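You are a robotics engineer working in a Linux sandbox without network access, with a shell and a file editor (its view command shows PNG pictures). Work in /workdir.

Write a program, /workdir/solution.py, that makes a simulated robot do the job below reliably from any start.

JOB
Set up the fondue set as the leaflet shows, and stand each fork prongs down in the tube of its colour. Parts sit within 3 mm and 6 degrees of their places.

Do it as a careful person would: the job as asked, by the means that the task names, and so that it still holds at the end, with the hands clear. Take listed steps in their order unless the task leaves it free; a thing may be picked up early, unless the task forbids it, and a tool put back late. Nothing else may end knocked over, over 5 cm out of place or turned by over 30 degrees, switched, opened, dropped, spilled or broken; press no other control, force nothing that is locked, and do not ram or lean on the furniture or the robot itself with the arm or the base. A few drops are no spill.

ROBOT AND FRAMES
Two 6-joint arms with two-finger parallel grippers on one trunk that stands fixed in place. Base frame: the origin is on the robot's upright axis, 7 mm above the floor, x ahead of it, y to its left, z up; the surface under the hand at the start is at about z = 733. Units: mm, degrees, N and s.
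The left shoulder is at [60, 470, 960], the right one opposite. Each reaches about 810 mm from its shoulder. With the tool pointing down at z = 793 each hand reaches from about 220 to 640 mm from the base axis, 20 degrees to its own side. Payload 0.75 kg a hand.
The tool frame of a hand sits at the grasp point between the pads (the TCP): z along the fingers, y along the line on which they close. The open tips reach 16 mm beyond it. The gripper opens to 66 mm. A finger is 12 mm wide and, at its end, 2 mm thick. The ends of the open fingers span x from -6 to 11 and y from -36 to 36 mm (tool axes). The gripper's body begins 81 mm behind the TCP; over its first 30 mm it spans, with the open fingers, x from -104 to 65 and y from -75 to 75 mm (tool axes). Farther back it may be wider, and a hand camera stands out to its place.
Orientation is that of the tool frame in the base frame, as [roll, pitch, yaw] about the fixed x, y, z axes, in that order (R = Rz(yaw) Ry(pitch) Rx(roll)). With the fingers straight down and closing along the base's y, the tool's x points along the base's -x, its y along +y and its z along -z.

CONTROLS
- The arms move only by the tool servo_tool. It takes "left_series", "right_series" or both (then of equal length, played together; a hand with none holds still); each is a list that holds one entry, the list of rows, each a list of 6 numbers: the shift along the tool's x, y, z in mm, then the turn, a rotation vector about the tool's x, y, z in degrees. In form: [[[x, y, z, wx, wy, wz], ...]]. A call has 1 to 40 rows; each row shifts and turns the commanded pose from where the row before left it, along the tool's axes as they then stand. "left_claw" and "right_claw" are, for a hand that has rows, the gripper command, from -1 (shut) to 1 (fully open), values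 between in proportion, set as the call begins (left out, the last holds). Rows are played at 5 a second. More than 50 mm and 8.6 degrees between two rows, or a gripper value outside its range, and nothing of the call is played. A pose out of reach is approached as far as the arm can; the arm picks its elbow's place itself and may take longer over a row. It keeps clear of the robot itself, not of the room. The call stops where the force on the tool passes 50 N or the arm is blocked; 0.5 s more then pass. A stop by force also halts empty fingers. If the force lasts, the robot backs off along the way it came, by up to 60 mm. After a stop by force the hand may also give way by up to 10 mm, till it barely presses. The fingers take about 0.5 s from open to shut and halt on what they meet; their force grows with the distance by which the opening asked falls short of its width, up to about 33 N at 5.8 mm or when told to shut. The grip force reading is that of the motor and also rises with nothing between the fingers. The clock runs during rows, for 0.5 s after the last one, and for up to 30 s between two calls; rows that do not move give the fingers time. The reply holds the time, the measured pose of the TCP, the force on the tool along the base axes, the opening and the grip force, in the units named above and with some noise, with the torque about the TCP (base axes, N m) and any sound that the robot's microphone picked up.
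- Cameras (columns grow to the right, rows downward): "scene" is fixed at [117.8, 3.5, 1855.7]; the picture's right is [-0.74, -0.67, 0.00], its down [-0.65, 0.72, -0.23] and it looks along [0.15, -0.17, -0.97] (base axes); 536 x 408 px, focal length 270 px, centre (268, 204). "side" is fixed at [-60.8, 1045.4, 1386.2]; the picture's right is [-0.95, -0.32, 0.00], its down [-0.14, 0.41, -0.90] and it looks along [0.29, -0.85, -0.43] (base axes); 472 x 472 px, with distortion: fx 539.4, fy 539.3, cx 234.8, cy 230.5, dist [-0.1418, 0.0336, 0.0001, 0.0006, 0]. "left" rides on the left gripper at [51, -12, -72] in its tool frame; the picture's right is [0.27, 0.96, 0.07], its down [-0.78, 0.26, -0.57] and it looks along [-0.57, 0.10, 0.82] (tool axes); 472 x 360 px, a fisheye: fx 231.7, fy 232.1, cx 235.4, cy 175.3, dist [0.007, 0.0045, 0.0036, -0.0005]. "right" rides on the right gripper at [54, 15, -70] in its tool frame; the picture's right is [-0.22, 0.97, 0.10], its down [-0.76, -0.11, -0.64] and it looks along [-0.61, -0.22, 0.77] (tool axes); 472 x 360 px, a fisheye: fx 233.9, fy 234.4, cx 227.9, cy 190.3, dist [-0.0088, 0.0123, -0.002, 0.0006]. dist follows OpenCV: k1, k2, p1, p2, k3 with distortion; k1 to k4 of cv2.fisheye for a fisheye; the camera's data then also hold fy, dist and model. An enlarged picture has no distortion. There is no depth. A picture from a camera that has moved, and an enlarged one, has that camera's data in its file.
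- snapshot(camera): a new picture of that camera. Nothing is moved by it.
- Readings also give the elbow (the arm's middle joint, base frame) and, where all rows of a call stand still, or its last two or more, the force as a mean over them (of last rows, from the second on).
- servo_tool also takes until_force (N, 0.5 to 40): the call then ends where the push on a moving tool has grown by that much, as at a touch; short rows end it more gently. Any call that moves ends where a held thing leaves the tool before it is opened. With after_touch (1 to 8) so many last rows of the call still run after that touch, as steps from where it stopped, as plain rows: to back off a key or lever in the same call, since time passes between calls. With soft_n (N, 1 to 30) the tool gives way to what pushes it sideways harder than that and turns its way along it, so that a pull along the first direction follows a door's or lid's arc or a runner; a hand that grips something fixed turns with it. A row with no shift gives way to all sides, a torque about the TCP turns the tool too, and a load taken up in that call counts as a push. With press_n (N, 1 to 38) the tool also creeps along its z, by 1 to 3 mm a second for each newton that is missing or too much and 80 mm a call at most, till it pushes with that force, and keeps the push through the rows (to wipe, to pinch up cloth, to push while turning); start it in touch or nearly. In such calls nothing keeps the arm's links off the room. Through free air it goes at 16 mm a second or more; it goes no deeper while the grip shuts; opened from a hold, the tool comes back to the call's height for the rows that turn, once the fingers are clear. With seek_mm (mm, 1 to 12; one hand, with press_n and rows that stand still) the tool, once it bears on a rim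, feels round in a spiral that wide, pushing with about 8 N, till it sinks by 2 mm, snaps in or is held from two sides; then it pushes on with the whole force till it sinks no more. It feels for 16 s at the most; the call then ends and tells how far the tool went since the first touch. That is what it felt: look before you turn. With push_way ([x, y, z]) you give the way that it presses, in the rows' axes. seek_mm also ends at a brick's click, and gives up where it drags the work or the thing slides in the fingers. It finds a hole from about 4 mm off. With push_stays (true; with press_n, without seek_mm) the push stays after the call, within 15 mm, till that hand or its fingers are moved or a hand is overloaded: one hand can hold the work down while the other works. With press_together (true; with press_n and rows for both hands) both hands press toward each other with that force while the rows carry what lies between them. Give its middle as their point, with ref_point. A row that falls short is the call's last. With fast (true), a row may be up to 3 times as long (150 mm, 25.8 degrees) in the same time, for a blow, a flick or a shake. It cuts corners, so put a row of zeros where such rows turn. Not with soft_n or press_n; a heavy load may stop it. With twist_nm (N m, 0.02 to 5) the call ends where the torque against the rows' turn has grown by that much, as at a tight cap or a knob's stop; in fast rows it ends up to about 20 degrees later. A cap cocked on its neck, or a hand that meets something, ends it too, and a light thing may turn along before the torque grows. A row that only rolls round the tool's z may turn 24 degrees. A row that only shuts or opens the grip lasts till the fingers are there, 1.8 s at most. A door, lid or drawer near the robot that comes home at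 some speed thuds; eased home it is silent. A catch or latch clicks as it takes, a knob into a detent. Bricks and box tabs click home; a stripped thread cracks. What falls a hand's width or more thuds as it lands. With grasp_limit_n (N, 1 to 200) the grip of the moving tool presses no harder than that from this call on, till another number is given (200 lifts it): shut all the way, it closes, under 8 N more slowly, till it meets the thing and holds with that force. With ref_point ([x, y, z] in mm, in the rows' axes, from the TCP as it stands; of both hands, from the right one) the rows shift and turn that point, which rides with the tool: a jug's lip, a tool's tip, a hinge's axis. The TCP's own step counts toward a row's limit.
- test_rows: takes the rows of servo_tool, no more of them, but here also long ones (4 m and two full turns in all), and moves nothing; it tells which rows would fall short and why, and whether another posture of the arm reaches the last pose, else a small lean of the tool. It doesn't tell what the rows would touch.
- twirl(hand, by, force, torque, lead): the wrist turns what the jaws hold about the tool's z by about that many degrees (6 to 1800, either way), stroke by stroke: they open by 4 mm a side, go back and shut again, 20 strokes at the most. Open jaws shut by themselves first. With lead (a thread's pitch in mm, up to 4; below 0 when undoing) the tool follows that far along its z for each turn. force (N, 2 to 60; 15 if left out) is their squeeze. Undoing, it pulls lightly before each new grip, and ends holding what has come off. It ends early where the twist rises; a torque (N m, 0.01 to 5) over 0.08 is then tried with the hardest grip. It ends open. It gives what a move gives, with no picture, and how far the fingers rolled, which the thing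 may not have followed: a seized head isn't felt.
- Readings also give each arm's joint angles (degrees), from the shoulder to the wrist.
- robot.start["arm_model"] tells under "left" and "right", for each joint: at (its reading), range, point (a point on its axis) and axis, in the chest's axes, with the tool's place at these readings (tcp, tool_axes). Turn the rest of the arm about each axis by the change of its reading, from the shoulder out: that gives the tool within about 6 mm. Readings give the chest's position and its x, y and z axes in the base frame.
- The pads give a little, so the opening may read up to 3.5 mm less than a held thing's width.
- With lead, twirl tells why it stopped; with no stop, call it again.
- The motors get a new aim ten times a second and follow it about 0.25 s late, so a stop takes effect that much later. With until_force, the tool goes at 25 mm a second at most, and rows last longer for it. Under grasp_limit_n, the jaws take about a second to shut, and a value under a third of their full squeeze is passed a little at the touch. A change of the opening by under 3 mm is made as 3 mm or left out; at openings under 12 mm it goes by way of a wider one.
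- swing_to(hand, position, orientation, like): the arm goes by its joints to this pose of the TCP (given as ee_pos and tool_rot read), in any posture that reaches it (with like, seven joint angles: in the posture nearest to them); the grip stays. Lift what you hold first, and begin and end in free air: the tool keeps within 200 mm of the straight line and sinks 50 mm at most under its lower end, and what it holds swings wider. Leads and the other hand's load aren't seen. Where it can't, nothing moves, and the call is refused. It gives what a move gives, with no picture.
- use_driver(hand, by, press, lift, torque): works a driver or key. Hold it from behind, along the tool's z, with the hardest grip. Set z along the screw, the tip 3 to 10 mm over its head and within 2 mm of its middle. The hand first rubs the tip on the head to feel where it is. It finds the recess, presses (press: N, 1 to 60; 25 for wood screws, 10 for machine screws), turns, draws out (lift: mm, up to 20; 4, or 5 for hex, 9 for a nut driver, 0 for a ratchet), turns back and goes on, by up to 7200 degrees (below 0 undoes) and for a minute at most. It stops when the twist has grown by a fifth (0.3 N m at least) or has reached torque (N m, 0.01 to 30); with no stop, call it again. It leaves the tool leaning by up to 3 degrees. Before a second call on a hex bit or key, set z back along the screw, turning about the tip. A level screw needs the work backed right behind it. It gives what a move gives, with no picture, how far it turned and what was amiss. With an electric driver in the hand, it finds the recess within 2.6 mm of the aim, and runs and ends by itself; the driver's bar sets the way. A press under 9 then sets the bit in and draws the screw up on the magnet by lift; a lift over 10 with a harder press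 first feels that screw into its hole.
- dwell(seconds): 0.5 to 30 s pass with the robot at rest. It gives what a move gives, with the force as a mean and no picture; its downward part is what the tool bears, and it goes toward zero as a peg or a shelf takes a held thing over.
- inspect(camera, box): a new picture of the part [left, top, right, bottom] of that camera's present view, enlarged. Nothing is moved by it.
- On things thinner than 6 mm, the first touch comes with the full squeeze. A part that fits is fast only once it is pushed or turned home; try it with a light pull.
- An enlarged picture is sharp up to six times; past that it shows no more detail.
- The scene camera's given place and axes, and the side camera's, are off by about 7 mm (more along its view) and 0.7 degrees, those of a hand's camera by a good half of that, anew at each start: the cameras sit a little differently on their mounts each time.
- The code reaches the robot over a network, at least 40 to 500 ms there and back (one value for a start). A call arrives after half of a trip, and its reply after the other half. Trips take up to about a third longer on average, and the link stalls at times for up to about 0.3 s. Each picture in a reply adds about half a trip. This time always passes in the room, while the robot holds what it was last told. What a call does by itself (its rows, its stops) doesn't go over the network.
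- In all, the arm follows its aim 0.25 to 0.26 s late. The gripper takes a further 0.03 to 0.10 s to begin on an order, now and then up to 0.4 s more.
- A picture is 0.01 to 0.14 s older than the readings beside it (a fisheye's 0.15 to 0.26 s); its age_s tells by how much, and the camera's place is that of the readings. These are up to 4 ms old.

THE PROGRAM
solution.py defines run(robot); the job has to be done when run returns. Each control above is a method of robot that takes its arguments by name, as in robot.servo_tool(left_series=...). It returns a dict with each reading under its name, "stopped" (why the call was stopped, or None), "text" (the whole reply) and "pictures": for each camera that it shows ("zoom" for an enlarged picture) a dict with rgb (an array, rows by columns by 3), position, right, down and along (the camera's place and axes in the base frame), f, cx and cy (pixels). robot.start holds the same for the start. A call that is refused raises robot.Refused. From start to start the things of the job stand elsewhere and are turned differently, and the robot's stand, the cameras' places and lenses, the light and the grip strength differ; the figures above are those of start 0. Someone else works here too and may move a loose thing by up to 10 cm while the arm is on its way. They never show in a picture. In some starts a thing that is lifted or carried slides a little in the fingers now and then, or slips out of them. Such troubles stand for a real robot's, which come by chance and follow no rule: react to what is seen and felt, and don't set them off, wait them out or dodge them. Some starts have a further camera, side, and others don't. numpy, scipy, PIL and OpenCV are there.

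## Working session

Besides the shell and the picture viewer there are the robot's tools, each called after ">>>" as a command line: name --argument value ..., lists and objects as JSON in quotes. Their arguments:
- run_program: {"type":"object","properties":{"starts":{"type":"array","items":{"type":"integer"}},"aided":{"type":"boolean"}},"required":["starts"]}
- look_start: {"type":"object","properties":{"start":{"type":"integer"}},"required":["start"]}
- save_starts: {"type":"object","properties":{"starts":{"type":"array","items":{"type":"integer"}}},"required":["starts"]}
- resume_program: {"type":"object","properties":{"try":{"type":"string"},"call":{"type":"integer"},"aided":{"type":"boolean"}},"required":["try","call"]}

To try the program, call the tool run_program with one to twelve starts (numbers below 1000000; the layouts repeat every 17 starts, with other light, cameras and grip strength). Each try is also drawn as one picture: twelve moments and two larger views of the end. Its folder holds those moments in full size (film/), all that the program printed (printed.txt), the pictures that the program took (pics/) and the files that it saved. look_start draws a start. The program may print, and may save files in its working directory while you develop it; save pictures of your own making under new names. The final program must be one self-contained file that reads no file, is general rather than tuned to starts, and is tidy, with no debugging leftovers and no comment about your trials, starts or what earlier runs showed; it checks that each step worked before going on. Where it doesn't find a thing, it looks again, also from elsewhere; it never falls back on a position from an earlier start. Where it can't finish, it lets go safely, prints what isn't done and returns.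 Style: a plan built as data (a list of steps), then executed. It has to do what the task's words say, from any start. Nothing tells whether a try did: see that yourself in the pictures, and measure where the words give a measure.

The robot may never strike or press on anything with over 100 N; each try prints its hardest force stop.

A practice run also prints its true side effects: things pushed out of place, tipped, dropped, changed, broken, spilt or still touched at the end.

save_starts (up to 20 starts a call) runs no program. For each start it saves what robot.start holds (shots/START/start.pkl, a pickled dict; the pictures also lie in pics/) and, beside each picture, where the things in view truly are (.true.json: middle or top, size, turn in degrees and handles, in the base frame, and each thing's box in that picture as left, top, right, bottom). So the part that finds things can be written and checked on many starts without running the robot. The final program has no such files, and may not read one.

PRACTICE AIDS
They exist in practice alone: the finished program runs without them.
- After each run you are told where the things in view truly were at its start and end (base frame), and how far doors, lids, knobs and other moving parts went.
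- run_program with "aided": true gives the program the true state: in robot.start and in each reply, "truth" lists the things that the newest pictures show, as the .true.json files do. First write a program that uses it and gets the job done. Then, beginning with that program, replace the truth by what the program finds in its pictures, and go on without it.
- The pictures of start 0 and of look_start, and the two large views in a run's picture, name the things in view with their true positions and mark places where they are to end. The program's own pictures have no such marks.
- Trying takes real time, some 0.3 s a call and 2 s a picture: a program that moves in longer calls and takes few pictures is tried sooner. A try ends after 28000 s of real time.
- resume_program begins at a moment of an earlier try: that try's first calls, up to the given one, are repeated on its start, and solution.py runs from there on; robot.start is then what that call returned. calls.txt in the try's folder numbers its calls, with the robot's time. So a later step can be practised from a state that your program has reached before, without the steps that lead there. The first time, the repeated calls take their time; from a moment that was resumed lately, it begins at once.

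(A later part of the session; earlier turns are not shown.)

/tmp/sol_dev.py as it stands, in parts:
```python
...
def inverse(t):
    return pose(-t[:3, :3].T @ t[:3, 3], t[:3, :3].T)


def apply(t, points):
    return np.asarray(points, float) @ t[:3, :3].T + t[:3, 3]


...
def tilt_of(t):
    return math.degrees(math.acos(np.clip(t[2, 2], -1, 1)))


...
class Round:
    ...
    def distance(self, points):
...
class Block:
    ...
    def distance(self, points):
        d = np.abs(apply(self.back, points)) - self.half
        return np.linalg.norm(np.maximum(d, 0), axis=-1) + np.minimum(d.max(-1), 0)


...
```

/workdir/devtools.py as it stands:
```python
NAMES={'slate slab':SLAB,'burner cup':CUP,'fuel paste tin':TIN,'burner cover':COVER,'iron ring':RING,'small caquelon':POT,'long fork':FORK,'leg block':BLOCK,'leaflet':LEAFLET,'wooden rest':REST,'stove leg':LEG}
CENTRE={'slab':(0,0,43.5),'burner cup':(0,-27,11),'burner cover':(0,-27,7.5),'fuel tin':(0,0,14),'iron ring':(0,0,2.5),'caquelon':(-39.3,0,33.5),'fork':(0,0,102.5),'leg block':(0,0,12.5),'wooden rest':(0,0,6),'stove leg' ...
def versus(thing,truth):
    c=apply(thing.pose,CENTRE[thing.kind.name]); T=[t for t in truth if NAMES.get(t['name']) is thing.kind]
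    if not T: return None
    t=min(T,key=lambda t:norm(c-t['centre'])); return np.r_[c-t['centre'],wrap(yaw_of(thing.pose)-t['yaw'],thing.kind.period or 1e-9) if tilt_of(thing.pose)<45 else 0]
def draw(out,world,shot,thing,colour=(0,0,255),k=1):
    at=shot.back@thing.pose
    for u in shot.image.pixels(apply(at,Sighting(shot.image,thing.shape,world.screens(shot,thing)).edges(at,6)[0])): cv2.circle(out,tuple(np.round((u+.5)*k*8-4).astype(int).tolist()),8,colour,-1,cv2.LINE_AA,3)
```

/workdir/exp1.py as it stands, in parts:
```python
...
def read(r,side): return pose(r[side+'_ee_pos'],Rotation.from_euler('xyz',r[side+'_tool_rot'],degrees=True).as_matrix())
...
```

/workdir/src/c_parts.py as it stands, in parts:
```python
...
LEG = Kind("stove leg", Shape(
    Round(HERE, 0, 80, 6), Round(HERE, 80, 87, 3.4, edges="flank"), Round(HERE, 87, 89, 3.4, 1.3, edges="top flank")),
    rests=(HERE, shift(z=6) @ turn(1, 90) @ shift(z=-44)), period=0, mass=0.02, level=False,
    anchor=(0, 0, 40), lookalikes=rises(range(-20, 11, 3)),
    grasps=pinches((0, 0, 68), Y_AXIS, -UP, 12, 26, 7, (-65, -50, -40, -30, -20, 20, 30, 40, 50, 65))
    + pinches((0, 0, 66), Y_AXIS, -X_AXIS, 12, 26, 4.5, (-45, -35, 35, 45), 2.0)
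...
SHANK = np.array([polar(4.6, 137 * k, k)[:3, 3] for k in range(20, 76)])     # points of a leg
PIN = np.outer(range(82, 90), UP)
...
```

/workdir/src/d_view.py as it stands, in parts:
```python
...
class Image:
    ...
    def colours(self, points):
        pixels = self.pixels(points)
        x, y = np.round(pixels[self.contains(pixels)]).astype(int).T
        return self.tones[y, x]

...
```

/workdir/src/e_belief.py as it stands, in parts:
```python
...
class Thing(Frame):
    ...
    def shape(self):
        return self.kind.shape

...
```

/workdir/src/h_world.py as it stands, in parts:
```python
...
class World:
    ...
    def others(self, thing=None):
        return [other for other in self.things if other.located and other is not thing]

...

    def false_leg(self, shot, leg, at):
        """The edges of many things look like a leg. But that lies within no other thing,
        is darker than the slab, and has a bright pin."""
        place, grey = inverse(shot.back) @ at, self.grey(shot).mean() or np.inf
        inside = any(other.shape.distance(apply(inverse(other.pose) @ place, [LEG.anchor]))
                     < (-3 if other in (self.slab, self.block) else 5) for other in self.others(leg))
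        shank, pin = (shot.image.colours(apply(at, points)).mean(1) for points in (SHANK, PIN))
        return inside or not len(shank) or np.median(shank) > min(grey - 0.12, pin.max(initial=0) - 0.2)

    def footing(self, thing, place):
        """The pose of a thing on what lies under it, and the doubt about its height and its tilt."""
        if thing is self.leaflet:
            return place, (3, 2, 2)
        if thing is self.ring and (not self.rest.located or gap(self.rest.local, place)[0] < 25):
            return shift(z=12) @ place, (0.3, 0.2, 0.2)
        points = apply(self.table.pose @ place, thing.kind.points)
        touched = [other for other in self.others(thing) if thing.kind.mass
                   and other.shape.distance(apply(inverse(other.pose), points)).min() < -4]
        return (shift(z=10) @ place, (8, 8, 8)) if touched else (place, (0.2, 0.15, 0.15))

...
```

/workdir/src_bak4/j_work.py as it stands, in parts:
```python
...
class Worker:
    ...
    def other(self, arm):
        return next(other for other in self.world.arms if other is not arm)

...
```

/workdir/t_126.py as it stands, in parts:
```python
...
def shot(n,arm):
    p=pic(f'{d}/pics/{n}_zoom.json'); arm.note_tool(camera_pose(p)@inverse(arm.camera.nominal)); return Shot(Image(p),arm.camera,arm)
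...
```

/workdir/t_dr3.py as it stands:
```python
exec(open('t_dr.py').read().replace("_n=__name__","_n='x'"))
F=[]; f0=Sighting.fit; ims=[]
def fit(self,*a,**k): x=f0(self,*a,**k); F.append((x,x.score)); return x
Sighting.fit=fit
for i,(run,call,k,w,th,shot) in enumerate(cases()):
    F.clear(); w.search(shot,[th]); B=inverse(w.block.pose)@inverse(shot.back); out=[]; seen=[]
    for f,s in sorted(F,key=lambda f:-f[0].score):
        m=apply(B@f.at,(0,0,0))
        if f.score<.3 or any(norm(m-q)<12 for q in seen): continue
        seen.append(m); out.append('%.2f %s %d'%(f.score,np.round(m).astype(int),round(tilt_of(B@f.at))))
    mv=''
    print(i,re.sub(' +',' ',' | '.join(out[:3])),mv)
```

View /workdir/m.png

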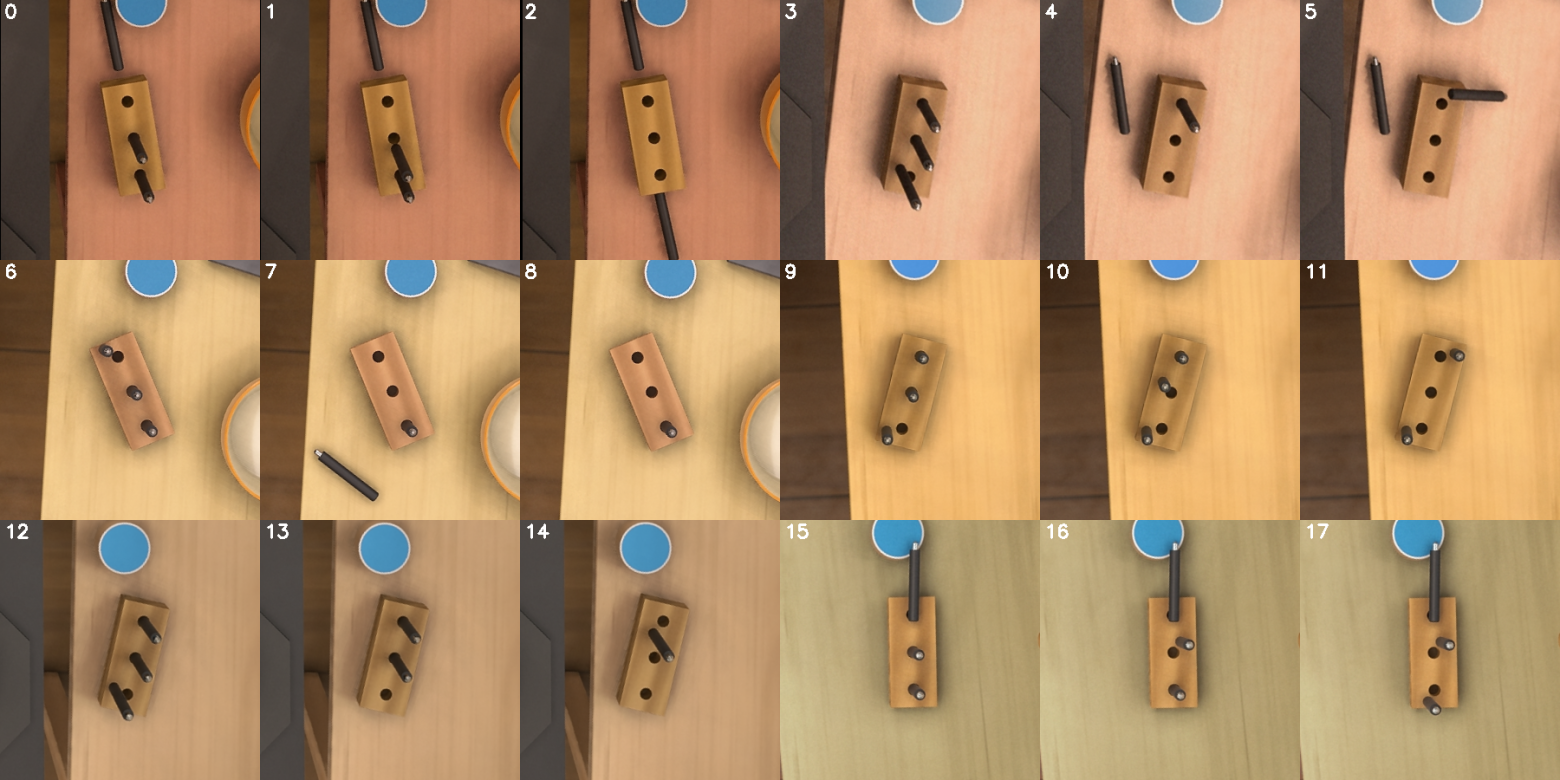

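```bash
cd /workdir && python3 - <<'E'
s=open('src/h_world.py').read()
a=s.index('    def false_leg'); b=s.index('    def footing')
s=s[:a]+'''    def false_leg(self, shot, leg, at):
        """The edges of many things look like a leg. But that lies within no other thing,
        its pin is bright, and where it lies flat it is darker than the slab."""
        place, grey = inverse(shot.back) @ at, self.grey(shot).mean() or np.inf
        inside = any((other.shape.distance(apply(inverse(other.pose) @ place, [LEG.anchor, PIN[-1]]))
                      < (-2 if other in (self.slab, self.block) else 5, -2)).any() for other in self.others(leg))
        shank, pin = (shot.image.colours(apply(at, points)).mean(1) for points in (SHANK, PIN))
        if inside or not len(shank) or apply(inverse(self.table.pose) @ place, LEG.anchor)[2] < -4:
            return True
        return np.median(shank) > pin.max(initial=0) - 0.2 or tilt_of(place) > 45 and np.mean(shank > grey - 0.1) > 0.25

'''+s[b:]
open('src/h_world.py','w').write(s)
E
(python3 t_dr3.py > a.txt &  R=069 python3 t_dr3.py > b.txt; wait); cat a.txt b.txt | cut -d'|' -f1,2
```

```text
0 0.73 [-58 2 7] 90 | 0.41 [-147 7 3] 90 
1 0.54 [ -9 -23 7] 0 
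2 0.69 [48 -6 26] 90 | 0.65 [-40 -8 29] 90 
3 0.30 [-299 493 18] 0 
4 0.70 [-3 0 5] 0 | 0.51 [-17 -3 37] 0 
5 0.70 [-60 4 5] 0 | 0.42 [-84 -11 39] 90 
6 0.74 [ 22 -15 29] 90 | 0.71 [ 27 -12 41] 90 
7 0.71 [ 22 -17 28] 90 | 0.69 [ 50 -19 6] 0 
8 0.52 [-56 -8 4] 0 
9 0.61 [ -4 -22 6] 0 
10 0.63 [ 50 -16 5] 0 | 0.33 [-28 23 15] 90 
11 0.59 [-40 4 7] 0 | 0.56 [-34 5 -5] 0 
12 0.66 [ 14 -13 19] 0 | 0.63 [ 22 -12 6] 0 
13 0.69 [45 22 6] 0 | 0.52 [-4 10 31] 90 
14 0.41 [-67 -1 31] 90 | 0.39 [12 4 37] 90 
15 0.60 [-8 -6 6] 0 
16 0.72 [42 -2 6] 0 | 0.66 [-41 0 7] 0 
0 0.76 [-75 -2 9] 90 | 0.73 [-155 -4 8] 90 
1 0.65 [20 2 7] 0 | 0.40 [68 11 61] 90 
2 0.85 [66 -4 8] 90 | 0.49 [156 2 -12] 90 
3 0.69 [-43 6 6] 0 | 0.42 [-66 -9 40] 90 
4 0.74 [-7 54 10] 89 | 0.66 [73 80 5] 90 
5 0.49 [55 21 31] 90 | 0.48 [60 27 43] 90 
6 0.61 [-55 -11 6] 0 | 0.31 [-56 435 20] 1 
7 0.87 [107 -63 3] 90 | 0.74 [ 37 -103 2] 90 
8 0.61 [42 0 5] 0 | 0.50 [38 -2 16] 0 
9 0.37 [-54 15 9] 0 
10 0.66 [ 8 12 7] 0 
11 0.63 [ 49 -16 6] 0 
12 0.56 [-44 11 7] 0 | 0.41 [-31 22 23] 0 
13 0.57 [-1 0 5] 0 
14 0.66 [24 7 17] 0 | 0.33 [64 24 14] 90 
15 0.87 [-114 4 29] 90 | 0.62 [-25 0 29] 90 
16 0.61 [-114 4 27] 90 | 0.59 [-25 0 35] 90 
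17 0.43 [57 -6 2] 0 | 0.31 [-9 13 9] 0 
```

```bash
cd /workdir && ls && cat build.sh && wc -l src/*.py && grep -n "false_leg" -A32 src/h_world.py | head -120
```

```text
__pycache__
a.txt
b.txt
build.sh
calib1.py
calib2.py
calib3.py
calib4.py
calib5.py
calib6.py
calib7.py
cap0.txt
cap1.txt
cov.sh
cy.sh
cy2.sh
dev.py
dev_tail.py
devtools.py
exp1.py
exp2.py
exp_head.py
fin.sh
fing.py
fing2.py
fric.py
grip0.py
leaf.py
lg.sh
lgl.sh
lint.py
m.png
m0.txt
m1.txt
montage.py
of.sh
offers.py
ortho0.py
picks.py
pics
rawpic.py
runs
shapes_dev.py
shots
show.sh
solution.py
solution_v062.py
solution_v065.py
src
src_bak11
src_bak12
src_bak13
src_bak14
src_bak15
src_bak16
src_bak17
src_bak4
src_bak5
src_bak7
src_bak8
src_bak9
start0
sub.py
sv0.txt
sv1.txt
t2.py
t_115.py
t_126.py
t_133.py
t_147.py
t_153.py
t_a.py
t_bl.py
t_bz.py
t_cap.py
t_ce.py
t_cn.py
t_col.py
t_cv.py
t_df.py
t_div.py
t_dp.py
t_dr.py
t_dr2.py
t_dr3.py
t_dr4.py
t_edges.py
t_el.py
t_fd.py
t_fe.py
t_fk.py
t_fr.py
t_g.py
t_head.py
t_ho.py
t_hov.py
t_j.py
t_j2.py
t_lay.py
t_lift.py
t_lo.py
t_m2.py
t_m3.py
t_m4.py
t_m5.py
t_map.py
t_mem.py
t_mount.py
t_mv.py
t_nw.py
t_plan.py
t_pot.py
t_q.py
t_q2.py
t_rd.py
t_ring.py
t_rp.py
t_rq.py
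t_rr.py
t_rs.py
t_sag.py
t_sag2.py
t_sat.py
t_sc.py
t_see.py
t_sl.py
t_ss.py
t_st.py
t_stop.py
t_sv.py
t_sv2.py
t_top.py
t_tq.py
t_tw.py
t_v.py
t_vis.py
t_why.py
tab.py
truth.py
v
x_8.py
x_carry.py
x_carry2.py
x_cock.py
x_ctl.py
x_drag.py
x_drop.py
x_flat.py
x_force.py
x_fork.py
x_inj.py
x_keep.py
x_leg.py
x_modes.py
x_mount.py
x_pot.py
x_probe.py
x_ring.py
x_ring2.py
x_str.py
x_sync.py
x_tip.py
x_views.py
#!/bin/bash
# build.sh            -> final program;  build.sh dev [extra.py] -> instrumented
cd /workdir
cat src/*.py > solution.py
if [ "$1" = dev ]; then cat devtools.py dev_tail.py $2 >> solution.py; fi
python3 -m py_compile solution.py && wc -l solution.py
   123 src/a_geo.py
   184 src/b_shape.py
   180 src/c_parts.py
   255 src/d_view.py
   107 src/e_belief.py
    97 src/f_top.py
   389 src/g_arm.py
   282 src/h_world.py
   369 src/i_plan.py
   528 src/j_work.py
    76 src/k_main.py
  2590 total
245:            doubts += 3 * (kind is LEG and self.false_leg(shot, thing, fit.at))
246-            fit.score *= 0.8 ** doubts * (fit.length > 1.5 * kind.shape.radius - 15)
247-        fit, place, period = max(fits, key=lambda each: each[0].score / each[0].needed, default=(Fit(HERE), HERE, 0))
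248-        if fit.good:
249-            lifted, sigma = self.footing(thing, place)
250-            thing.put(self.table, lifted, loose((40, 40, *sigma, 20 if period else 0), upright_at(place, kind.anchor)))
251-            self.absorb(shot, thing, fit)
252-
253:    def false_leg(self, shot, leg, at):
254-        """The edges of many things look like a leg. But that lies within no other thing,
255-        its pin is bright, and where it lies flat it is darker than the slab."""
256-        place, grey = inverse(shot.back) @ at, self.grey(shot).mean() or np.inf
257-        inside = any((other.shape.distance(apply(inverse(other.pose) @ place, [LEG.anchor, PIN[-1]]))
258-                      < (-2 if other in (self.slab, self.block) else 5, -2)).any() for other in self.others(leg))
259-        shank, pin = (shot.image.colours(apply(at, points)).mean(1) for points in (SHANK, PIN))
260-        if inside or not len(shank) or apply(inverse(self.table.pose) @ place, LEG.anchor)[2] < -4:
261-            return True
262-        return np.median(shank) > pin.max(initial=0) - 0.2 or tilt_of(place) > 45 and np.mean(shank > grey - 0.1) > 0.25
263-
264-    def footing(self, thing, place):
265-        """The pose of a thing on what lies under it, and the doubt about its height and its tilt."""
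266-        if thing is self.leaflet:
267-            return place, (3, 2, 2)
268-        if thing is self.ring and (not self.rest.located or gap(self.rest.local, place)[0] < 25):
269-            return shift(z=12) @ place, (0.3, 0.2, 0.2)
270-        points = apply(self.table.pose @ place, thing.kind.points)
271-        touched = [other for other in self.others(thing) if thing.kind.mass
272-                   and other.shape.distance(apply(inverse(other.pose), points)).min() < -4]
273-        return (shift(z=10) @ place, (8, 8, 8)) if touched else (place, (0.2, 0.15, 0.15))
274-
275-    def tube_colours(self, shot):
276-        """The tube that belongs to each colour."""
277-        rim = [polar(8.2, angle, 72)[:3, 3] for angle in range(0, 360, 20)]
278-        tones = [shot.image.colours(apply(shot.back @ self.slab.pose @ tube, rim)) for tube in TUBES]
279-        shades = np.array([chroma(np.median(t, 0) - self.grey(shot)) if len(t) else np.zeros(2) for t in tones])
280-        order = max(itertools.permutations(range(len(TUBES))),
281-                    key=lambda order: (shades[list(order)] * list(COLOURS.values())).sum())
282-        return {colour: TUBES[k] for colour, k in zip(COLOURS, order)}
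```

```bash
cd /workdir && cat src/h_world.py | sed -n 1,252p
```

```text
# ---------------------------------------------------------------------------
# The world: all things, and looking at them
# ---------------------------------------------------------------------------

@dataclass
class Shot:
    """A picture, the frame of its camera, and the arm that carries the camera."""
    image: Image
    camera: Frame
    arm: Arm = None

    @property
    def back(self):
        """The base frame in the picture's axes."""
        return inverse(self.camera.pose @ self.image.turned)


def upright_at(place, point):
    """Level axes at a point of a thing that has this pose, in the thing's own frame."""
    return inverse(place) @ shift(*apply(place, point))


class World:
    def __init__(self, robot):
        self.robot, self.belief = robot, Belief()
        self.table = Frame(self.belief, None, shift(z=733), loose((0, 0, 8, 0.03, 0.03, 0)))
        self.overview = robot.start["pictures"]["scene"]
        self.overhead = Frame(self.belief, None, camera_pose(self.overview), loose((7, 7, 12, 0.7, 0.7, 0.7)))
        self.arms = [Arm(robot, self.belief, side) for side in ("right", "left")]
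        self.things = [Thing(self.belief, kind) for kind in (SLAB, LEAFLET, POT, RING, REST, BLOCK, COVER, CUP, TIN)]
        (self.slab, self.leaflet, self.pot, self.ring, self.rest, self.block,
         self.cover, self.cup, self.tin) = self.things
        self.forks = [Thing(self.belief, FORK, colour) for colour in COLOURS]
        self.legs = [Thing(self.belief, LEG) for _ in SOCKETS]
        self.things += self.forks + self.legs

    def others(self, thing=None):
        return [other for other in self.things if other.located and other is not thing]

    def other_arm(self, arm):
        return next(other for other in self.arms if other is not arm)

    def screens(self, shot, thing):
        """All that may hide a thing in a picture."""
        back = shot.back
        screens = [(other.shape, back @ other.pose, 0.8) for other in self.others(thing)]
        for arm in self.arms:
            if arm is shot.arm:
                screens.append((whole_fingers(round(arm.opening)), back @ arm.hand.pose, 0.5))
            elif not arm.parked:
                screens += [(shape, back @ place, 2.0) for shape, place in arm.body()]
        return screens

    def absorb(self, shot, thing, fit):
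        self.belief.absorb(thing, shot.camera, shot.image.turned @ fit.at, fit.information, fit.pull)

    @staticmethod
    def by_colour(shot, thing, fit, screens):
        """A fork's fit is void if the place of its cap lacks the colour, and needs fewer edges if that stands out."""
        cap = CAP[Sighting(shot.image, thing.shape, screens).in_view(fit.at, CAP)] if thing.colour else ()
        if len(cap) <= len(CAP) / 2:
            return fit
        on_cap, on_handle = (likeness(shot.image.colours(apply(fit.at, points)), 0, thing.colour)
                             for points in (cap, cap - 30 * UP))
        stands_out = np.mean(on_cap > np.median([0, *on_handle]) + 0.2) > 0.75
        return replace(fit, score=fit.score if on_cap.max() > 0.2 else 0.0, needed=0.7 * SEEN if stands_out else SEEN)

    def measure(self, shot, thing, jolt=None, news=True, margin=0.04):
        """Fits a thing to a picture; a jolt is how it may have been shifted, which has to fit better by a margin.
        A good fit is taken in if it shows such a shift, or if the view is a new one."""
        screens, expected = self.screens(shot, thing), shot.back @ thing.pose
        covariance = self.belief.doubt(thing, shot.camera)

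        def best_fit(doubt):
            best = max((Sighting(shot.image, shape, screens).fit(expected, doubt)
                        for shape in (thing.shape, *thing.kind.variants)), key=lambda fit: fit.score)
            return self.by_colour(shot, thing, best, screens)

        fit = best_fit(covariance)
        if jolt is not None:
            shifted = best_fit(covariance + jolt)
            margin += 25 / max(shifted.length, 1) if thing is self.slab or thing.seated else 0
            lowest = apply(inverse(shot.back @ self.table.pose) @ shifted.at, thing.kind.points)[:, 2].min()
            if (shifted.good and shifted.score > fit.score + margin and lowest > -5
                    and shifted.length > max(0.6 * fit.length, 25)):
                thing.loosen(jolt)
                fit, news, covariance = shifted, True, covariance + jolt
        if fit.good and (moves := thing.kind.lookalikes):
            # A round body fits however it is turned, and a rod however it has slid: its handle, holes or ends decide.
            sighting, play = Sighting(shot.image, thing.shape, screens), loose(np.abs(moves).max(0) / 1.5)
            other = max((sighting.settle(fit.at @ step(move), expected, covariance + play, 2.5) for move in moves),
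                        key=lambda fit: fit.score)
            if (other.score - fit.score) * fit.length > 15 and other.length > fit.length - 15:
                thing.loosen(play)
                fit, news = other, True
        if fit.good and news:
            self.absorb(shot, thing, fit)
        return fit

    def settle(self):
        """Lets the arms come to rest, since a picture is older than the readings beside it."""
        if not all(arm.settled for arm in self.arms):
            reply = self.robot.dwell(seconds=0.5)
            for arm in self.arms:
                arm.note(reply)
                arm.settled = True

    def shots(self, arm, points, most=2, widest=220):
        """Enlarged pictures from a hand's camera that cover the points."""
        self.settle()
        size, pixels = np.array(arm.lens["rgb"].shape[1::-1]), arm.fisheye(points)
        pixels = pixels[((pixels > 0) & (pixels < size)).all(1) & (np.linalg.norm(pixels - size / 2, axis=1) < 215)]
        groups = [pixels] if len(pixels) else []
        while 0 < len(groups) < most and np.ptp(groups[0], axis=0).max() > widest:
            along = groups[0][:, np.ptp(groups[0], axis=0).argmax()]
            first = along < (along.min() + along.max()) / 2
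            groups = sorted([groups[0][first], groups[0][~first], *groups[1:]], key=lambda g: -np.ptp(g, axis=0).max())
        found = []
        for group in groups:
            half = np.clip(np.ptp(group, axis=0).max() / 2 + 12, 50, widest / 2 + 20)
            middle = np.clip((group.min(0) + group.max(0)) / 2, half, size - half)
            found.append(self.enlarge(arm, [*(middle - half), *(middle + half)]))
        return found

    def zoom(self, arm, box):
        picture = self.robot.inspect(camera=arm.side, box=[float(side) for side in box])["pictures"]["zoom"]
        arm.note_tool(camera_pose(picture) @ inverse(arm.camera.nominal))
        return picture

    def enlarge(self, arm, box):
        return Shot(Image(self.zoom(arm, box)), arm.camera, arm)

    def look(self, arm, points, things, most=2):
        """Measures things (each with its jolt) round the points; returns the most telling fit of each."""
        shots = self.shots(arm, points, most)
        return {thing: max([self.measure(shot, thing, jolt) for shot in shots] or [Fit(HERE)],
                           key=lambda fit: (fit.good, fit.length)) for thing, jolt in things}

    def top_shot(self):
        """The table from the overhead camera."""
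        height = self.table.pose[2, 3]
        whole = self.robot.snapshot(camera="scene")["pictures"]["scene"]
        tiles = [self.robot.inspect(camera="scene", box=box)["pictures"]["zoom"] for box in tile_boxes(whole, height)]
        return Shot(join_tiles(whole, tiles, self.overhead.pose, height), self.overhead)

    def top_shot_by(self, arm):
        """The table as far as a hand's camera sees it."""
        self.settle()
        size = np.array(arm.lens["rgb"].shape[1::-1])
        corners = [size * (x, y) for x in (0.08, 0.44) for y in (0.03, 0.49)]
        tiles = [self.zoom(arm, [*corner, *(corner + 0.48 * size)]) for corner in corners]
        return Shot(join_tiles(tiles[0], tiles[1:], arm.camera.pose, self.table.pose[2, 3]), arm.camera, arm)

    def still_there(self, thing):
        fit = self.measure(self.top_shot(), thing, news=False)
        return fit.good or fit.hidden

    def survey(self):
        """Checks from above that the things are where they are believed to be, and searches for the others."""
        shot = self.top_shot()
        for thing in self.others():
            fit = self.measure(shot, thing, news=False)
            if thing.parent is self.table or thing.parent is self.slab and fit.length > 600:
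                fit = self.measure(shot, thing, self.nudge(thing), False, 0.2 if thing.seated else 0.06)
            gone = thing.parent is self.table and not (fit.good or fit.hidden)
            if gone or thing.misses_at(thing.pose) > 1:
                thing.parent = None
        self.search(shot, self.things)
        return shot

    def search(self, shot, things):
        lost = [thing for thing in things if thing.parent is None]
        search = TopSearch(shot.image) if lost else None
        for thing in lost:
            if thing.kind is LEG and self.block.located and not thing.missed:
                thing.put(self.block, BLOCK_HOLES[self.legs.index(thing)], loose((0.4, 0.4, 0.3, 1, 1, 0)))
            else:
                self.find(shot, search, thing)

    def nudge(self, thing, distance=5.0, angle=5.0):
        """The covariance of a push along the table."""
        lying = tilt_of(thing.pose) > 45
        return loose((distance, distance, 0, 0, 0, angle if thing.kind.period or lying else 0),
                     upright_at(thing.pose, thing.shape.middle * lying))

    def grey(self, shot):
        """The tone of the slab's top."""
        spots = [[x, y, 15] for x in range(30, 90, 10) for y in range(-80, 81, 10)]
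        tones = shot.image.colours(apply(shot.back @ self.slab.pose, spots)) if self.slab.located else []
        return np.median(tones, 0) if len(tones) else np.zeros(3)

    def weights(self, shot, search, thing):
        """How likely it is, from what else lies there and from the colour, that the anchor is over each cell."""
        cells = search.cells.reshape(-1, 3)
        weights = np.ones(len(cells))
        if thing is self.rest:
            weights *= np.linalg.norm(cells - self.ring.local[:3, 3], axis=1) < 30 if self.ring.located else 0
        else:
            eye = inverse(shot.back)[:3, 3]
            for other in self.others(thing):
                back = inverse(other.pose)
                covered = other.shape.hides(apply(back @ self.table.pose, cells), apply(back, eye), 0.0)
                weights[covered] *= 0.6 if other in (self.slab, self.rest) else 0.2
        if thing is self.leaflet and self.slab.located:
            weights *= cells[:, 0] > self.slab.local[0, 3] - 50
        if thing.colour:
            pixels = shot.image.pixels(apply(shot.back @ self.table.pose, search.cells + [0, 0, 12]))
            tones = cv2.remap(shot.image.smooth(1.5), pixels.astype(np.float32), None, cv2.INTER_LINEAR)
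            weights *= likeness(tones, self.grey(shot), thing.colour).ravel()
        return weights.reshape(search.cells.shape[:2])

    def rests(self, shot, search, thing):
        """The ways in which a thing may lie, each with its weights. A leg may have dropped onto or into its block."""
        found = list(zip(thing.kind.rests, itertools.repeat(self.weights(shot, search, thing))))
        if thing.kind is LEG and self.block.located:
            over = (np.abs(apply(inverse(self.block.local), search.cells)) < BLOCK_CORNER).all(-1)
            found += [(BLOCK_HOLES[1], over), (shift(z=BLOCK_CORNER[2]) @ LEG.rests[1], over)]
        return found

    def find(self, shot, search, thing):
        """Searches the table for a thing and gives it its place."""
        kind, shape, table = thing.kind, thing.shape, shot.back @ self.table.pose
        if thing is self.block:
            shape = Shape(*shape.solids, *[Round(hole, 20, 80, 6) for leg, hole in zip(self.legs, BLOCK_HOLES)
                                           if leg.parent is thing or not (leg.parent or leg.missed)])
        sighting = Sighting(shot.image, shape, self.screens(shot, thing))
        pitch, fits = max(2.0, 170 / (kind.shape.radius + norm(kind.anchor - kind.shape.middle))), []
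        for rest, weights in self.rests(shot, search, thing):
            period = kind.period if tilt_of(rest) < 45 else 360
            yaws = yaw_of(thing.local) + np.arange(-period / 2, period / 2 or 1, pitch)
            if kind is LEAFLET:
                yaws = np.arange(-135, -45, pitch)
            places = search.candidates(table, shape, kind.anchor, rest, yaws, weights, 4)
            if kind is LEG and period:
                places += [place @ END_FOR_END for place in places]
            for place in places:
                sigma = (25 if kind is LEAFLET else 2.5, 2.5, 8, 0.5, 0.5, pitch if period else 0)
                about = HERE if kind is LEAFLET else upright_at(place, kind.anchor)
                fit = sighting.fit(table @ place, loose(sigma, about))
                fits.append((self.by_colour(shot, thing, fit, sighting.screens), place, period))
        for fit, place, _ in fits:
            doubts = thing.misses_at(self.table.pose @ place) + (apply(place, shape.middle)[0] < NEAR_EDGE)
            doubts += 3 * (kind is LEG and self.false_leg(shot, thing, fit.at))
            fit.score *= 0.8 ** doubts * (fit.length > 1.5 * kind.shape.radius - 15)
        fit, place, period = max(fits, key=lambda each: each[0].score / each[0].needed, default=(Fit(HERE), HERE, 0))
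        if fit.good:
            lifted, sigma = self.footing(thing, place)
            thing.put(self.table, lifted, loose((40, 40, *sigma, 20 if period else 0), upright_at(place, kind.anchor)))
            self.absorb(shot, thing, fit)
```

```bash
cd /workdir && cat t_sv2.py && cat x_drop.py && cat fin.sh && cat lg.sh && cat t_dr3.py
```

```text
import sys
argv=sys.argv; __name__='x'
exec(open('t_sv.py').read())
for d in glob.glob('runs/062_*'): runs[int(d.split('start')[1])]=d
some_start=pickle.load(open('shots/133/start.pkl','rb'))
for s,d in sorted(runs.items(),reverse=True)[int(argv[1])::2]:
    st=dict(some_start); st['pictures']=dict(st['pictures'],scene=pic(d+'/pics/000_scene.json'))
    class R: start=st
    w=World(R); sc,tiles=first_survey(d); shot=Shot(join_tiles(sc,tiles,w.overhead.pose,733),w.overhead); w.top_shot=lambda:shot
    for a in w.arms: a.parked=True
    F=[]; out=[]; fd=w.find; bc=World.by_colour
    def spy(*a): r=bc(*a); F.append(r); return r
    w.by_colour=spy
    def find(shot,search,th):
        F.clear(); fd(shot,search,th)
        if not th.located: out.append('%s NONE'%th.name); return
        v=lambda f:f.score/f.needed
        b=max(F,key=v); o=max([v(f) for f in F if norm(apply(f.at-b.at,th.shape.middle)[:2])>25]+[0]); T=[t for t in truth.things(s%17) if NAMES.get(t['name']) is th.kind]
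        e=min([norm(np.array(t['centre'][:2])-apply(th.pose,CENTRE[th.kind.name])[:2]) for t in T]) if T and th.kind is not LEAFLET else 0
        if (v(b)<1.2*max(o,1) and th.kind not in(REST,LEAFLET)) or e>25: out.append('%s %.2f/%.2f%s'%(th.name[-11:],v(b),o,' WRONG %d'%e if e>25 else ''))
    w.find=find
    try: w.survey()
    except Exception as e: out.append(repr(e))
    print(s,d[5:8],'; '.join(out),flush=True)

import random
def _drop(r,k,thing,move):
    if id(thing) in G or thing.kind is FORK and random.random()<.4: return
    G[id(thing)]=1; arm=move.arm
    arm.straight(polar(random.uniform(0,22),random.uniform(0,360))@turn(2,0)*0+shift(*polar(random.uniform(0,20),random.uniform(0,360),random.uniform(-15,25))[:3,3])@arm.hand.pose,10)
    arm.grip(arm.opening+5); log('DROP',thing.name)
    arm.straight(shift(z=15)@arm.hand.pose,10); arm.grip(0); raise Trouble('injected drop')
wrapm(Worker,'pick',_drop)
def experiment(robot):
    random.seed(os.urandom(8))
    k=Worker(robot); w=k.world; tubes=next(filter(None, (attempt(k, k.prepare) for _ in range(TRIES))), None); plan=make_plan(w,tubes); plan=plan[3:6]
    while step := next_step(plan):
        step.tries += 1
        attempt(k, k.install, step); attempt(k, k.look_over); judge(plan)
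    print([int(s.done) for s in plan],[s.tries for s in plan])
#!/bin/bash
# true end poses against targets (aided runs)
python3 - $1 <<'P'
import sys,glob,re,numpy as np
T={'cup':((-52,-26,-16),-15),'tin':((-45,0,-9),None),'cover':((-38,-26,3),15),'ring':((-45,0,56),None),'caquelon':((-84.3,0,92),0)}
for f in sorted(glob.glob('runs/%s_start*/log.txt'%sys.argv[1]),key=lambda f:int(re.search(r'start(\d+)',f)[1])):
    out=[];n=0
    for l in open(f):
        if 'FINAL' not in l: continue
        n+=1; m=re.search(r'(\w+) tries (\d) error (\S+) true \[(.*?)\] yaw (\S+)',l)
        if m and m[1] in T:
            p,y=T[m[1]]; t=np.array(m[4].split(),float); yaw=float(m[5])
            if y is not None:
                r={'cup':(0,-27),'cover':(0,-27),'caquelon':(-39.3,0)}[m[1]]; c,s=np.cos(np.radians(yaw)),np.sin(np.radians(yaw)); d=np.hypot(t[0]-(c*r[0]-s*r[1])+45,t[1]-(s*r[0]+c*r[1]))
                out.append('%s %.1f/%.1f/%+.0f(%s)'%(m[1][:3],d,np.hypot(*(t-p)[:2]),yaw-y,m[3][1:]))
            else: out.append('%s %.1f'%(m[1][:3],np.hypot(*(t-p)[:2])))
    print(re.search(r'start(\d+)',f)[1],n,' '.join(out))
P
#!/bin/bash
# short view of the logs of a run
for d in runs/$1_start*; do echo "== ${d##*start}: $(grep END $d/log.txt | tr -s ' ') $(grep -E 'TROUBLE|SOUND|Error|NOT FOUND' $d/log.txt | sed -E 's/^ *[0-9]+ //; s/TROUBLE (the )?//; s/ arm was stopped \(stopped in row/ stop/; s/\((left|right) hand\): (the)?//; s/\(the readings.*//; s/held thing left the tool.*/slip/; s/force on the tool.*/force/; s/ +/ /g' | cut -c1-60 | head -${2:-12} | tr '\n' ';')"; echo "   $(grep -o -E '[a-z]+\*? [0-9./]+ MOVED [0-9. ]+' $d/log.txt | awk '$4>3||/\*/{printf "%s %s/%s; ",$1,$4,$5}' | cut -c1-120) $(grep DONE $d/log.txt | sed -E 's/.*DONE (burner |fuel |stove |iron )?(...).*error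 ([0-9.]+).*/\2 \3/' | awk '$2>0.45{printf "%s %s ",$1,$2}') offers+$(grep -c -E 'hover (8.5|20.5|12.5|25.5|11.5|9.5|72.5)' $d/log.txt | awk '{print $1-12}')"; done
exec(open('t_dr.py').read().replace("_n=__name__","_n='x'"))
F=[]; f0=Sighting.fit; ims=[]
def fit(self,*a,**k): x=f0(self,*a,**k); F.append((x,x.score)); return x
Sighting.fit=fit
for i,(run,call,k,w,th,shot) in enumerate(cases()):
    F.clear(); w.search(shot,[th]); B=inverse(w.block.pose)@inverse(shot.back); out=[]; seen=[]
    for f,s in sorted(F,key=lambda f:-f[0].score):
        m=apply(B@f.at,(0,0,0))
        if f.score<.3 or any(norm(m-q)<12 for q in seen): continue
        seen.append(m); out.append('%.2f %s %d'%(f.score,np.round(m).astype(int),round(tilt_of(B@f.at))))
    mv=''
    print(i,re.sub(' +',' ',' | '.join(out[:3])),mv)
```

```bash
cd /workdir && cp -r src src_bak18 && ./build.sh && (timeout 560 python3 t_sv2.py 0 > sv0_new.txt 2>&1 &  timeout 560 python3 t_sv2.py 1 > sv1_new.txt 2>&1; wait); wc -l sv0_new.txt sv1_new.txt sv0.txt sv1.txt; grep -h -E "WRONG|NONE|Error" sv0_new.txt sv1_new.txt | head -30; echo ---; grep -h -E "WRONG|NONE|Error" sv0.txt sv1.txt | head -30
```

```text
2590 solution.py
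 20 sv0_new.txt
 20 sv1_new.txt
 31 sv0.txt
 30 sv1.txt
101 total
---
```

```bash
cd /workdir && cat sv0_new.txt sv1_new.txt | awk 'NF>2' | cut -c1-150; echo; cat sv0.txt sv1.txt | awk 'NF>2' | cut -c1-150 | head -20
```

```text
85 054 burner cup 1.46/1.25
```

```bash
cd /workdir && head -c 1500 t_dr.py; echo; (R=069 timeout 280 python3 t_dr3.py > a.txt 2>&1); sed -i 's/pin.max(initial=0) - 0.2 or/pin.max(initial=0) - 0.1 or/' src/h_world.py && ./build.sh && (R=069 timeout 280 python3 t_dr3.py > b.txt 2>&1); diff a.txt b.txt | cut -c1-160; wc -l a.txt b.txt
```

```text
_n=__name__; __name__='x'
exec(open('t_sv.py').read()); exec(open('t_st.py').read().split('\n',1)[1])
def survey_after(w,run,call,skip=0):
    d='runs/'+run; snaps=[int(l.split()[0]) for l in open(d+'/calls.txt') if 'snapshot' in l]
    fs=sorted(glob.glob(d+'/pics/*.json'),key=lambda f:int(os.path.basename(f).split('_')[0])); sc=[i for i,f in enumerate(fs) if 'scene' in f][1:]
    i=sc[next(k for k,c in enumerate(snaps) if c>call)+skip]; whole=pic(fs[i]); m=len(tile_boxes(whole,w.table.pose[2,3]))
    return Shot(join_tiles(whole,[pic(f) for f in fs[i+1:i+1+m]],w.overhead.pose,w.table.pose[2,3]),w.overhead)
def cases(name='stove leg',runs=os.environ.get('R','068')):
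    for d in sorted(glob.glob(f'runs/{runs}_start*')):
        for l in open(d+'/log.txt'):
            if 'TROUBLE' in l and 'has left' in l and name in l:
                run,call=d[5:],int(l.split()[1][1:]); k,w=load(run,call); arm=next(a for a in w.arms if a.held); th=arm.held; th.lose(); arm.held=None
                for a in w.arms: a.parked=True
                for t in w.legs:
                    if t.parent is w.table and t.local[0,3]>690: t.parent=None
                yield run,call,k,w,th,survey_after(w,run,call)
if _n=='__main__':
    F=[]; f0=Sighting.fit; ims=[]
    def fit(self,*a,**k): x=f0(self,*a,**k); F.append((x,x.score)); return x
    Sighting.fit=fit
    for run,call,k,w,th,shot in cases():
        F.clear(); w.search(shot,[th]); B=inverse(w.block.pose)@inverse(shot.back)
        print(len(i
2590 solution.py
5,6c5,6
< 4 0.74 [-7 54 10] 89 | 0.66 [73 80 5] 90 | 0.40 [-13 50 -6] 90 
< 5 0.49 [55 21 31] 90 | 0.48 [60 27 43] 90 | 0.37 [-6 54 12] 89 
---
> 4 0.74 [-7 54 10] 89 | 0.66 [73 80 5] 90 | 0.45 [45 34 30] 90 
> 5 0.49 [55 21 31] 90 | 0.48 [60 27 43] 90 | 0.38 [389 -87 9] 90 
8c8
< 7 0.87 [107 -63 3] 90 | 0.74 [ 37 -103 2] 90 | 0.35 [40 0 17] 0 
---
> 7 0.87 [107 -63 3] 90 | 0.74 [ 37 -103 2] 90 | 0.37 [-250 -84 1] 0 
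  18 a.txt
  18 b.txt
  36 total
```

```bash
cd /workdir && sed -i 's/pin.max(initial=0) - 0.1 or/pin.max(initial=0) - 0.2 or/' src/h_world.py && diff -r src src_bak18 && ./build.sh && python3 lint.py; awk 'length>120' solution.py | wc -l; cat src/k_main.py; sed -n 1,30p solution.py
```

```text
2590 solution.py
unused def run 2577
unused arg outline eye
undefined {'trouble'}
0


# ---------------------------------------------------------------------------
# The plan, and carrying it out
# ---------------------------------------------------------------------------

TRIES = 6


def make_plan(world, tubes):
    """The steps of the leaflet. Sockets and tubes are filled from the far side to the near one."""
    def farness(place):
        return -norm((world.slab.pose @ place)[:2, 3] - world.arms[0].shoulder[:2, 3])

    seat = SEAT @ FLOOR
    cup = Step("set the burner cup in its seat", [world.cup], seat @ turn(2, -15), 6, 1)
    tin = Step("put the fuel tin in the cup", [world.tin], seat @ shift(z=4), 18, 2, (cup,), allowed=(6, 6))
    cover = Step("put the cover on the burner", [world.cover], seat @ flat(0, 0, 22, 15), 10, 3, (cup, tin))
    legs = [Step("stand a leg in its socket", world.legs, socket @ FLOOR, 23, 4, allowed=(7, 12))
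            for socket in sorted(SOCKETS, key=farness)]
    ring = Step("set the iron ring on the legs", [world.ring], seat @ shift(z=80), 9, 5, tuple(legs),
                (cup, cover), allowed=(3, 4))
    pot = Step("set the caquelon on the ring", [world.pot], seat @ shift(z=85), 7, 6, (ring,))
    forks = [Step(f"stand the {fork.name} in its tube", [fork], tubes[fork.colour] @ FLOOR, 70, 7,
                  play=3.0, allowed=(25, 20))
             for fork in sorted(world.forks, key=lambda fork: farness(tubes[fork.colour]))]
    return [cup, tin, cover, *legs, ring, pot, *forks]


def attempt(worker, action, *arguments):
    """The result of an action, or None after a trouble, from which the worker then recovers."""
    troubles = (Trouble, worker.robot.Refused, np.linalg.LinAlgError)
    try:
        return action(*arguments)
    except troubles as trouble:
        print(f"Trouble: {trouble}.")
    for remedy in (worker.recover, worker.recover, worker.recover, worker.retreat):
        with contextlib.suppress(*troubles):
            remedy()
            break
    return None


def judge(plan):
    """A step is done if its part is in its place. One that is only just within its limits
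    is done anew while tries are left and it can still be moved."""
    for step in reversed(plan):
        if step.part and step.part.seated:
            step.riders = tuple(later for later in plan if later.part and step in later.guides)
            pinned = (any(later.part and step in later.after for later in plan)
                      or bool(step.riders) and not step.part.kind.has_handle)
            step.done = pinned or step.tries == TRIES or step.passes()
        else:
            step.part, step.riders, step.done = None, (), False


def next_step(plan):
    ready = [step for step in plan
             if not step.done and step.tries < TRIES and all(other.done for other in step.guides + step.after)]
    return min(ready, key=lambda step: (step.stage, step.tries // 2), default=None)


def run(robot):
    worker = Worker(robot)
    tubes = next(filter(None, (attempt(worker, worker.prepare) for _ in range(TRIES))), None)
    if not tubes:
        print("Not done: everything, since the slab wasn't found.")
        return
    plan = make_plan(worker.world, tubes)
    while step := next_step(plan):
        step.tries += 1
        attempt(worker, worker.install, step)
        attempt(worker, worker.look_over)
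        judge(plan)
    undone = [step.text for step in plan if not step.part or step.error() > 1]
    print("Not done: " + "; ".join(undone) + "." if undone else "The fondue set is set up.")
"""Sets up the fondue set as its leaflet shows and stands the forks in their tubes.

Every part is a small solid model. The edges of these models are fitted to the pictures, and one
filter keeps the poses of the parts together with the errors of the cameras and of the arms.
"""

import contextlib
import functools
import itertools
import math
from dataclasses import dataclass, field, replace

import cv2
import numpy as np
from scipy.spatial.transform import Rotation

# ---------------------------------------------------------------------------
# Poses: 4 x 4 matrices, millimetres and degrees
# ---------------------------------------------------------------------------

UP = np.array([0.0, 0.0, 1.0])


def pose(position=(0, 0, 0), rotation=None):
    result = np.eye(4)
    result[:3, 3] = position
    if rotation is not None:
        result[:3, :3] = rotation
    return result
```

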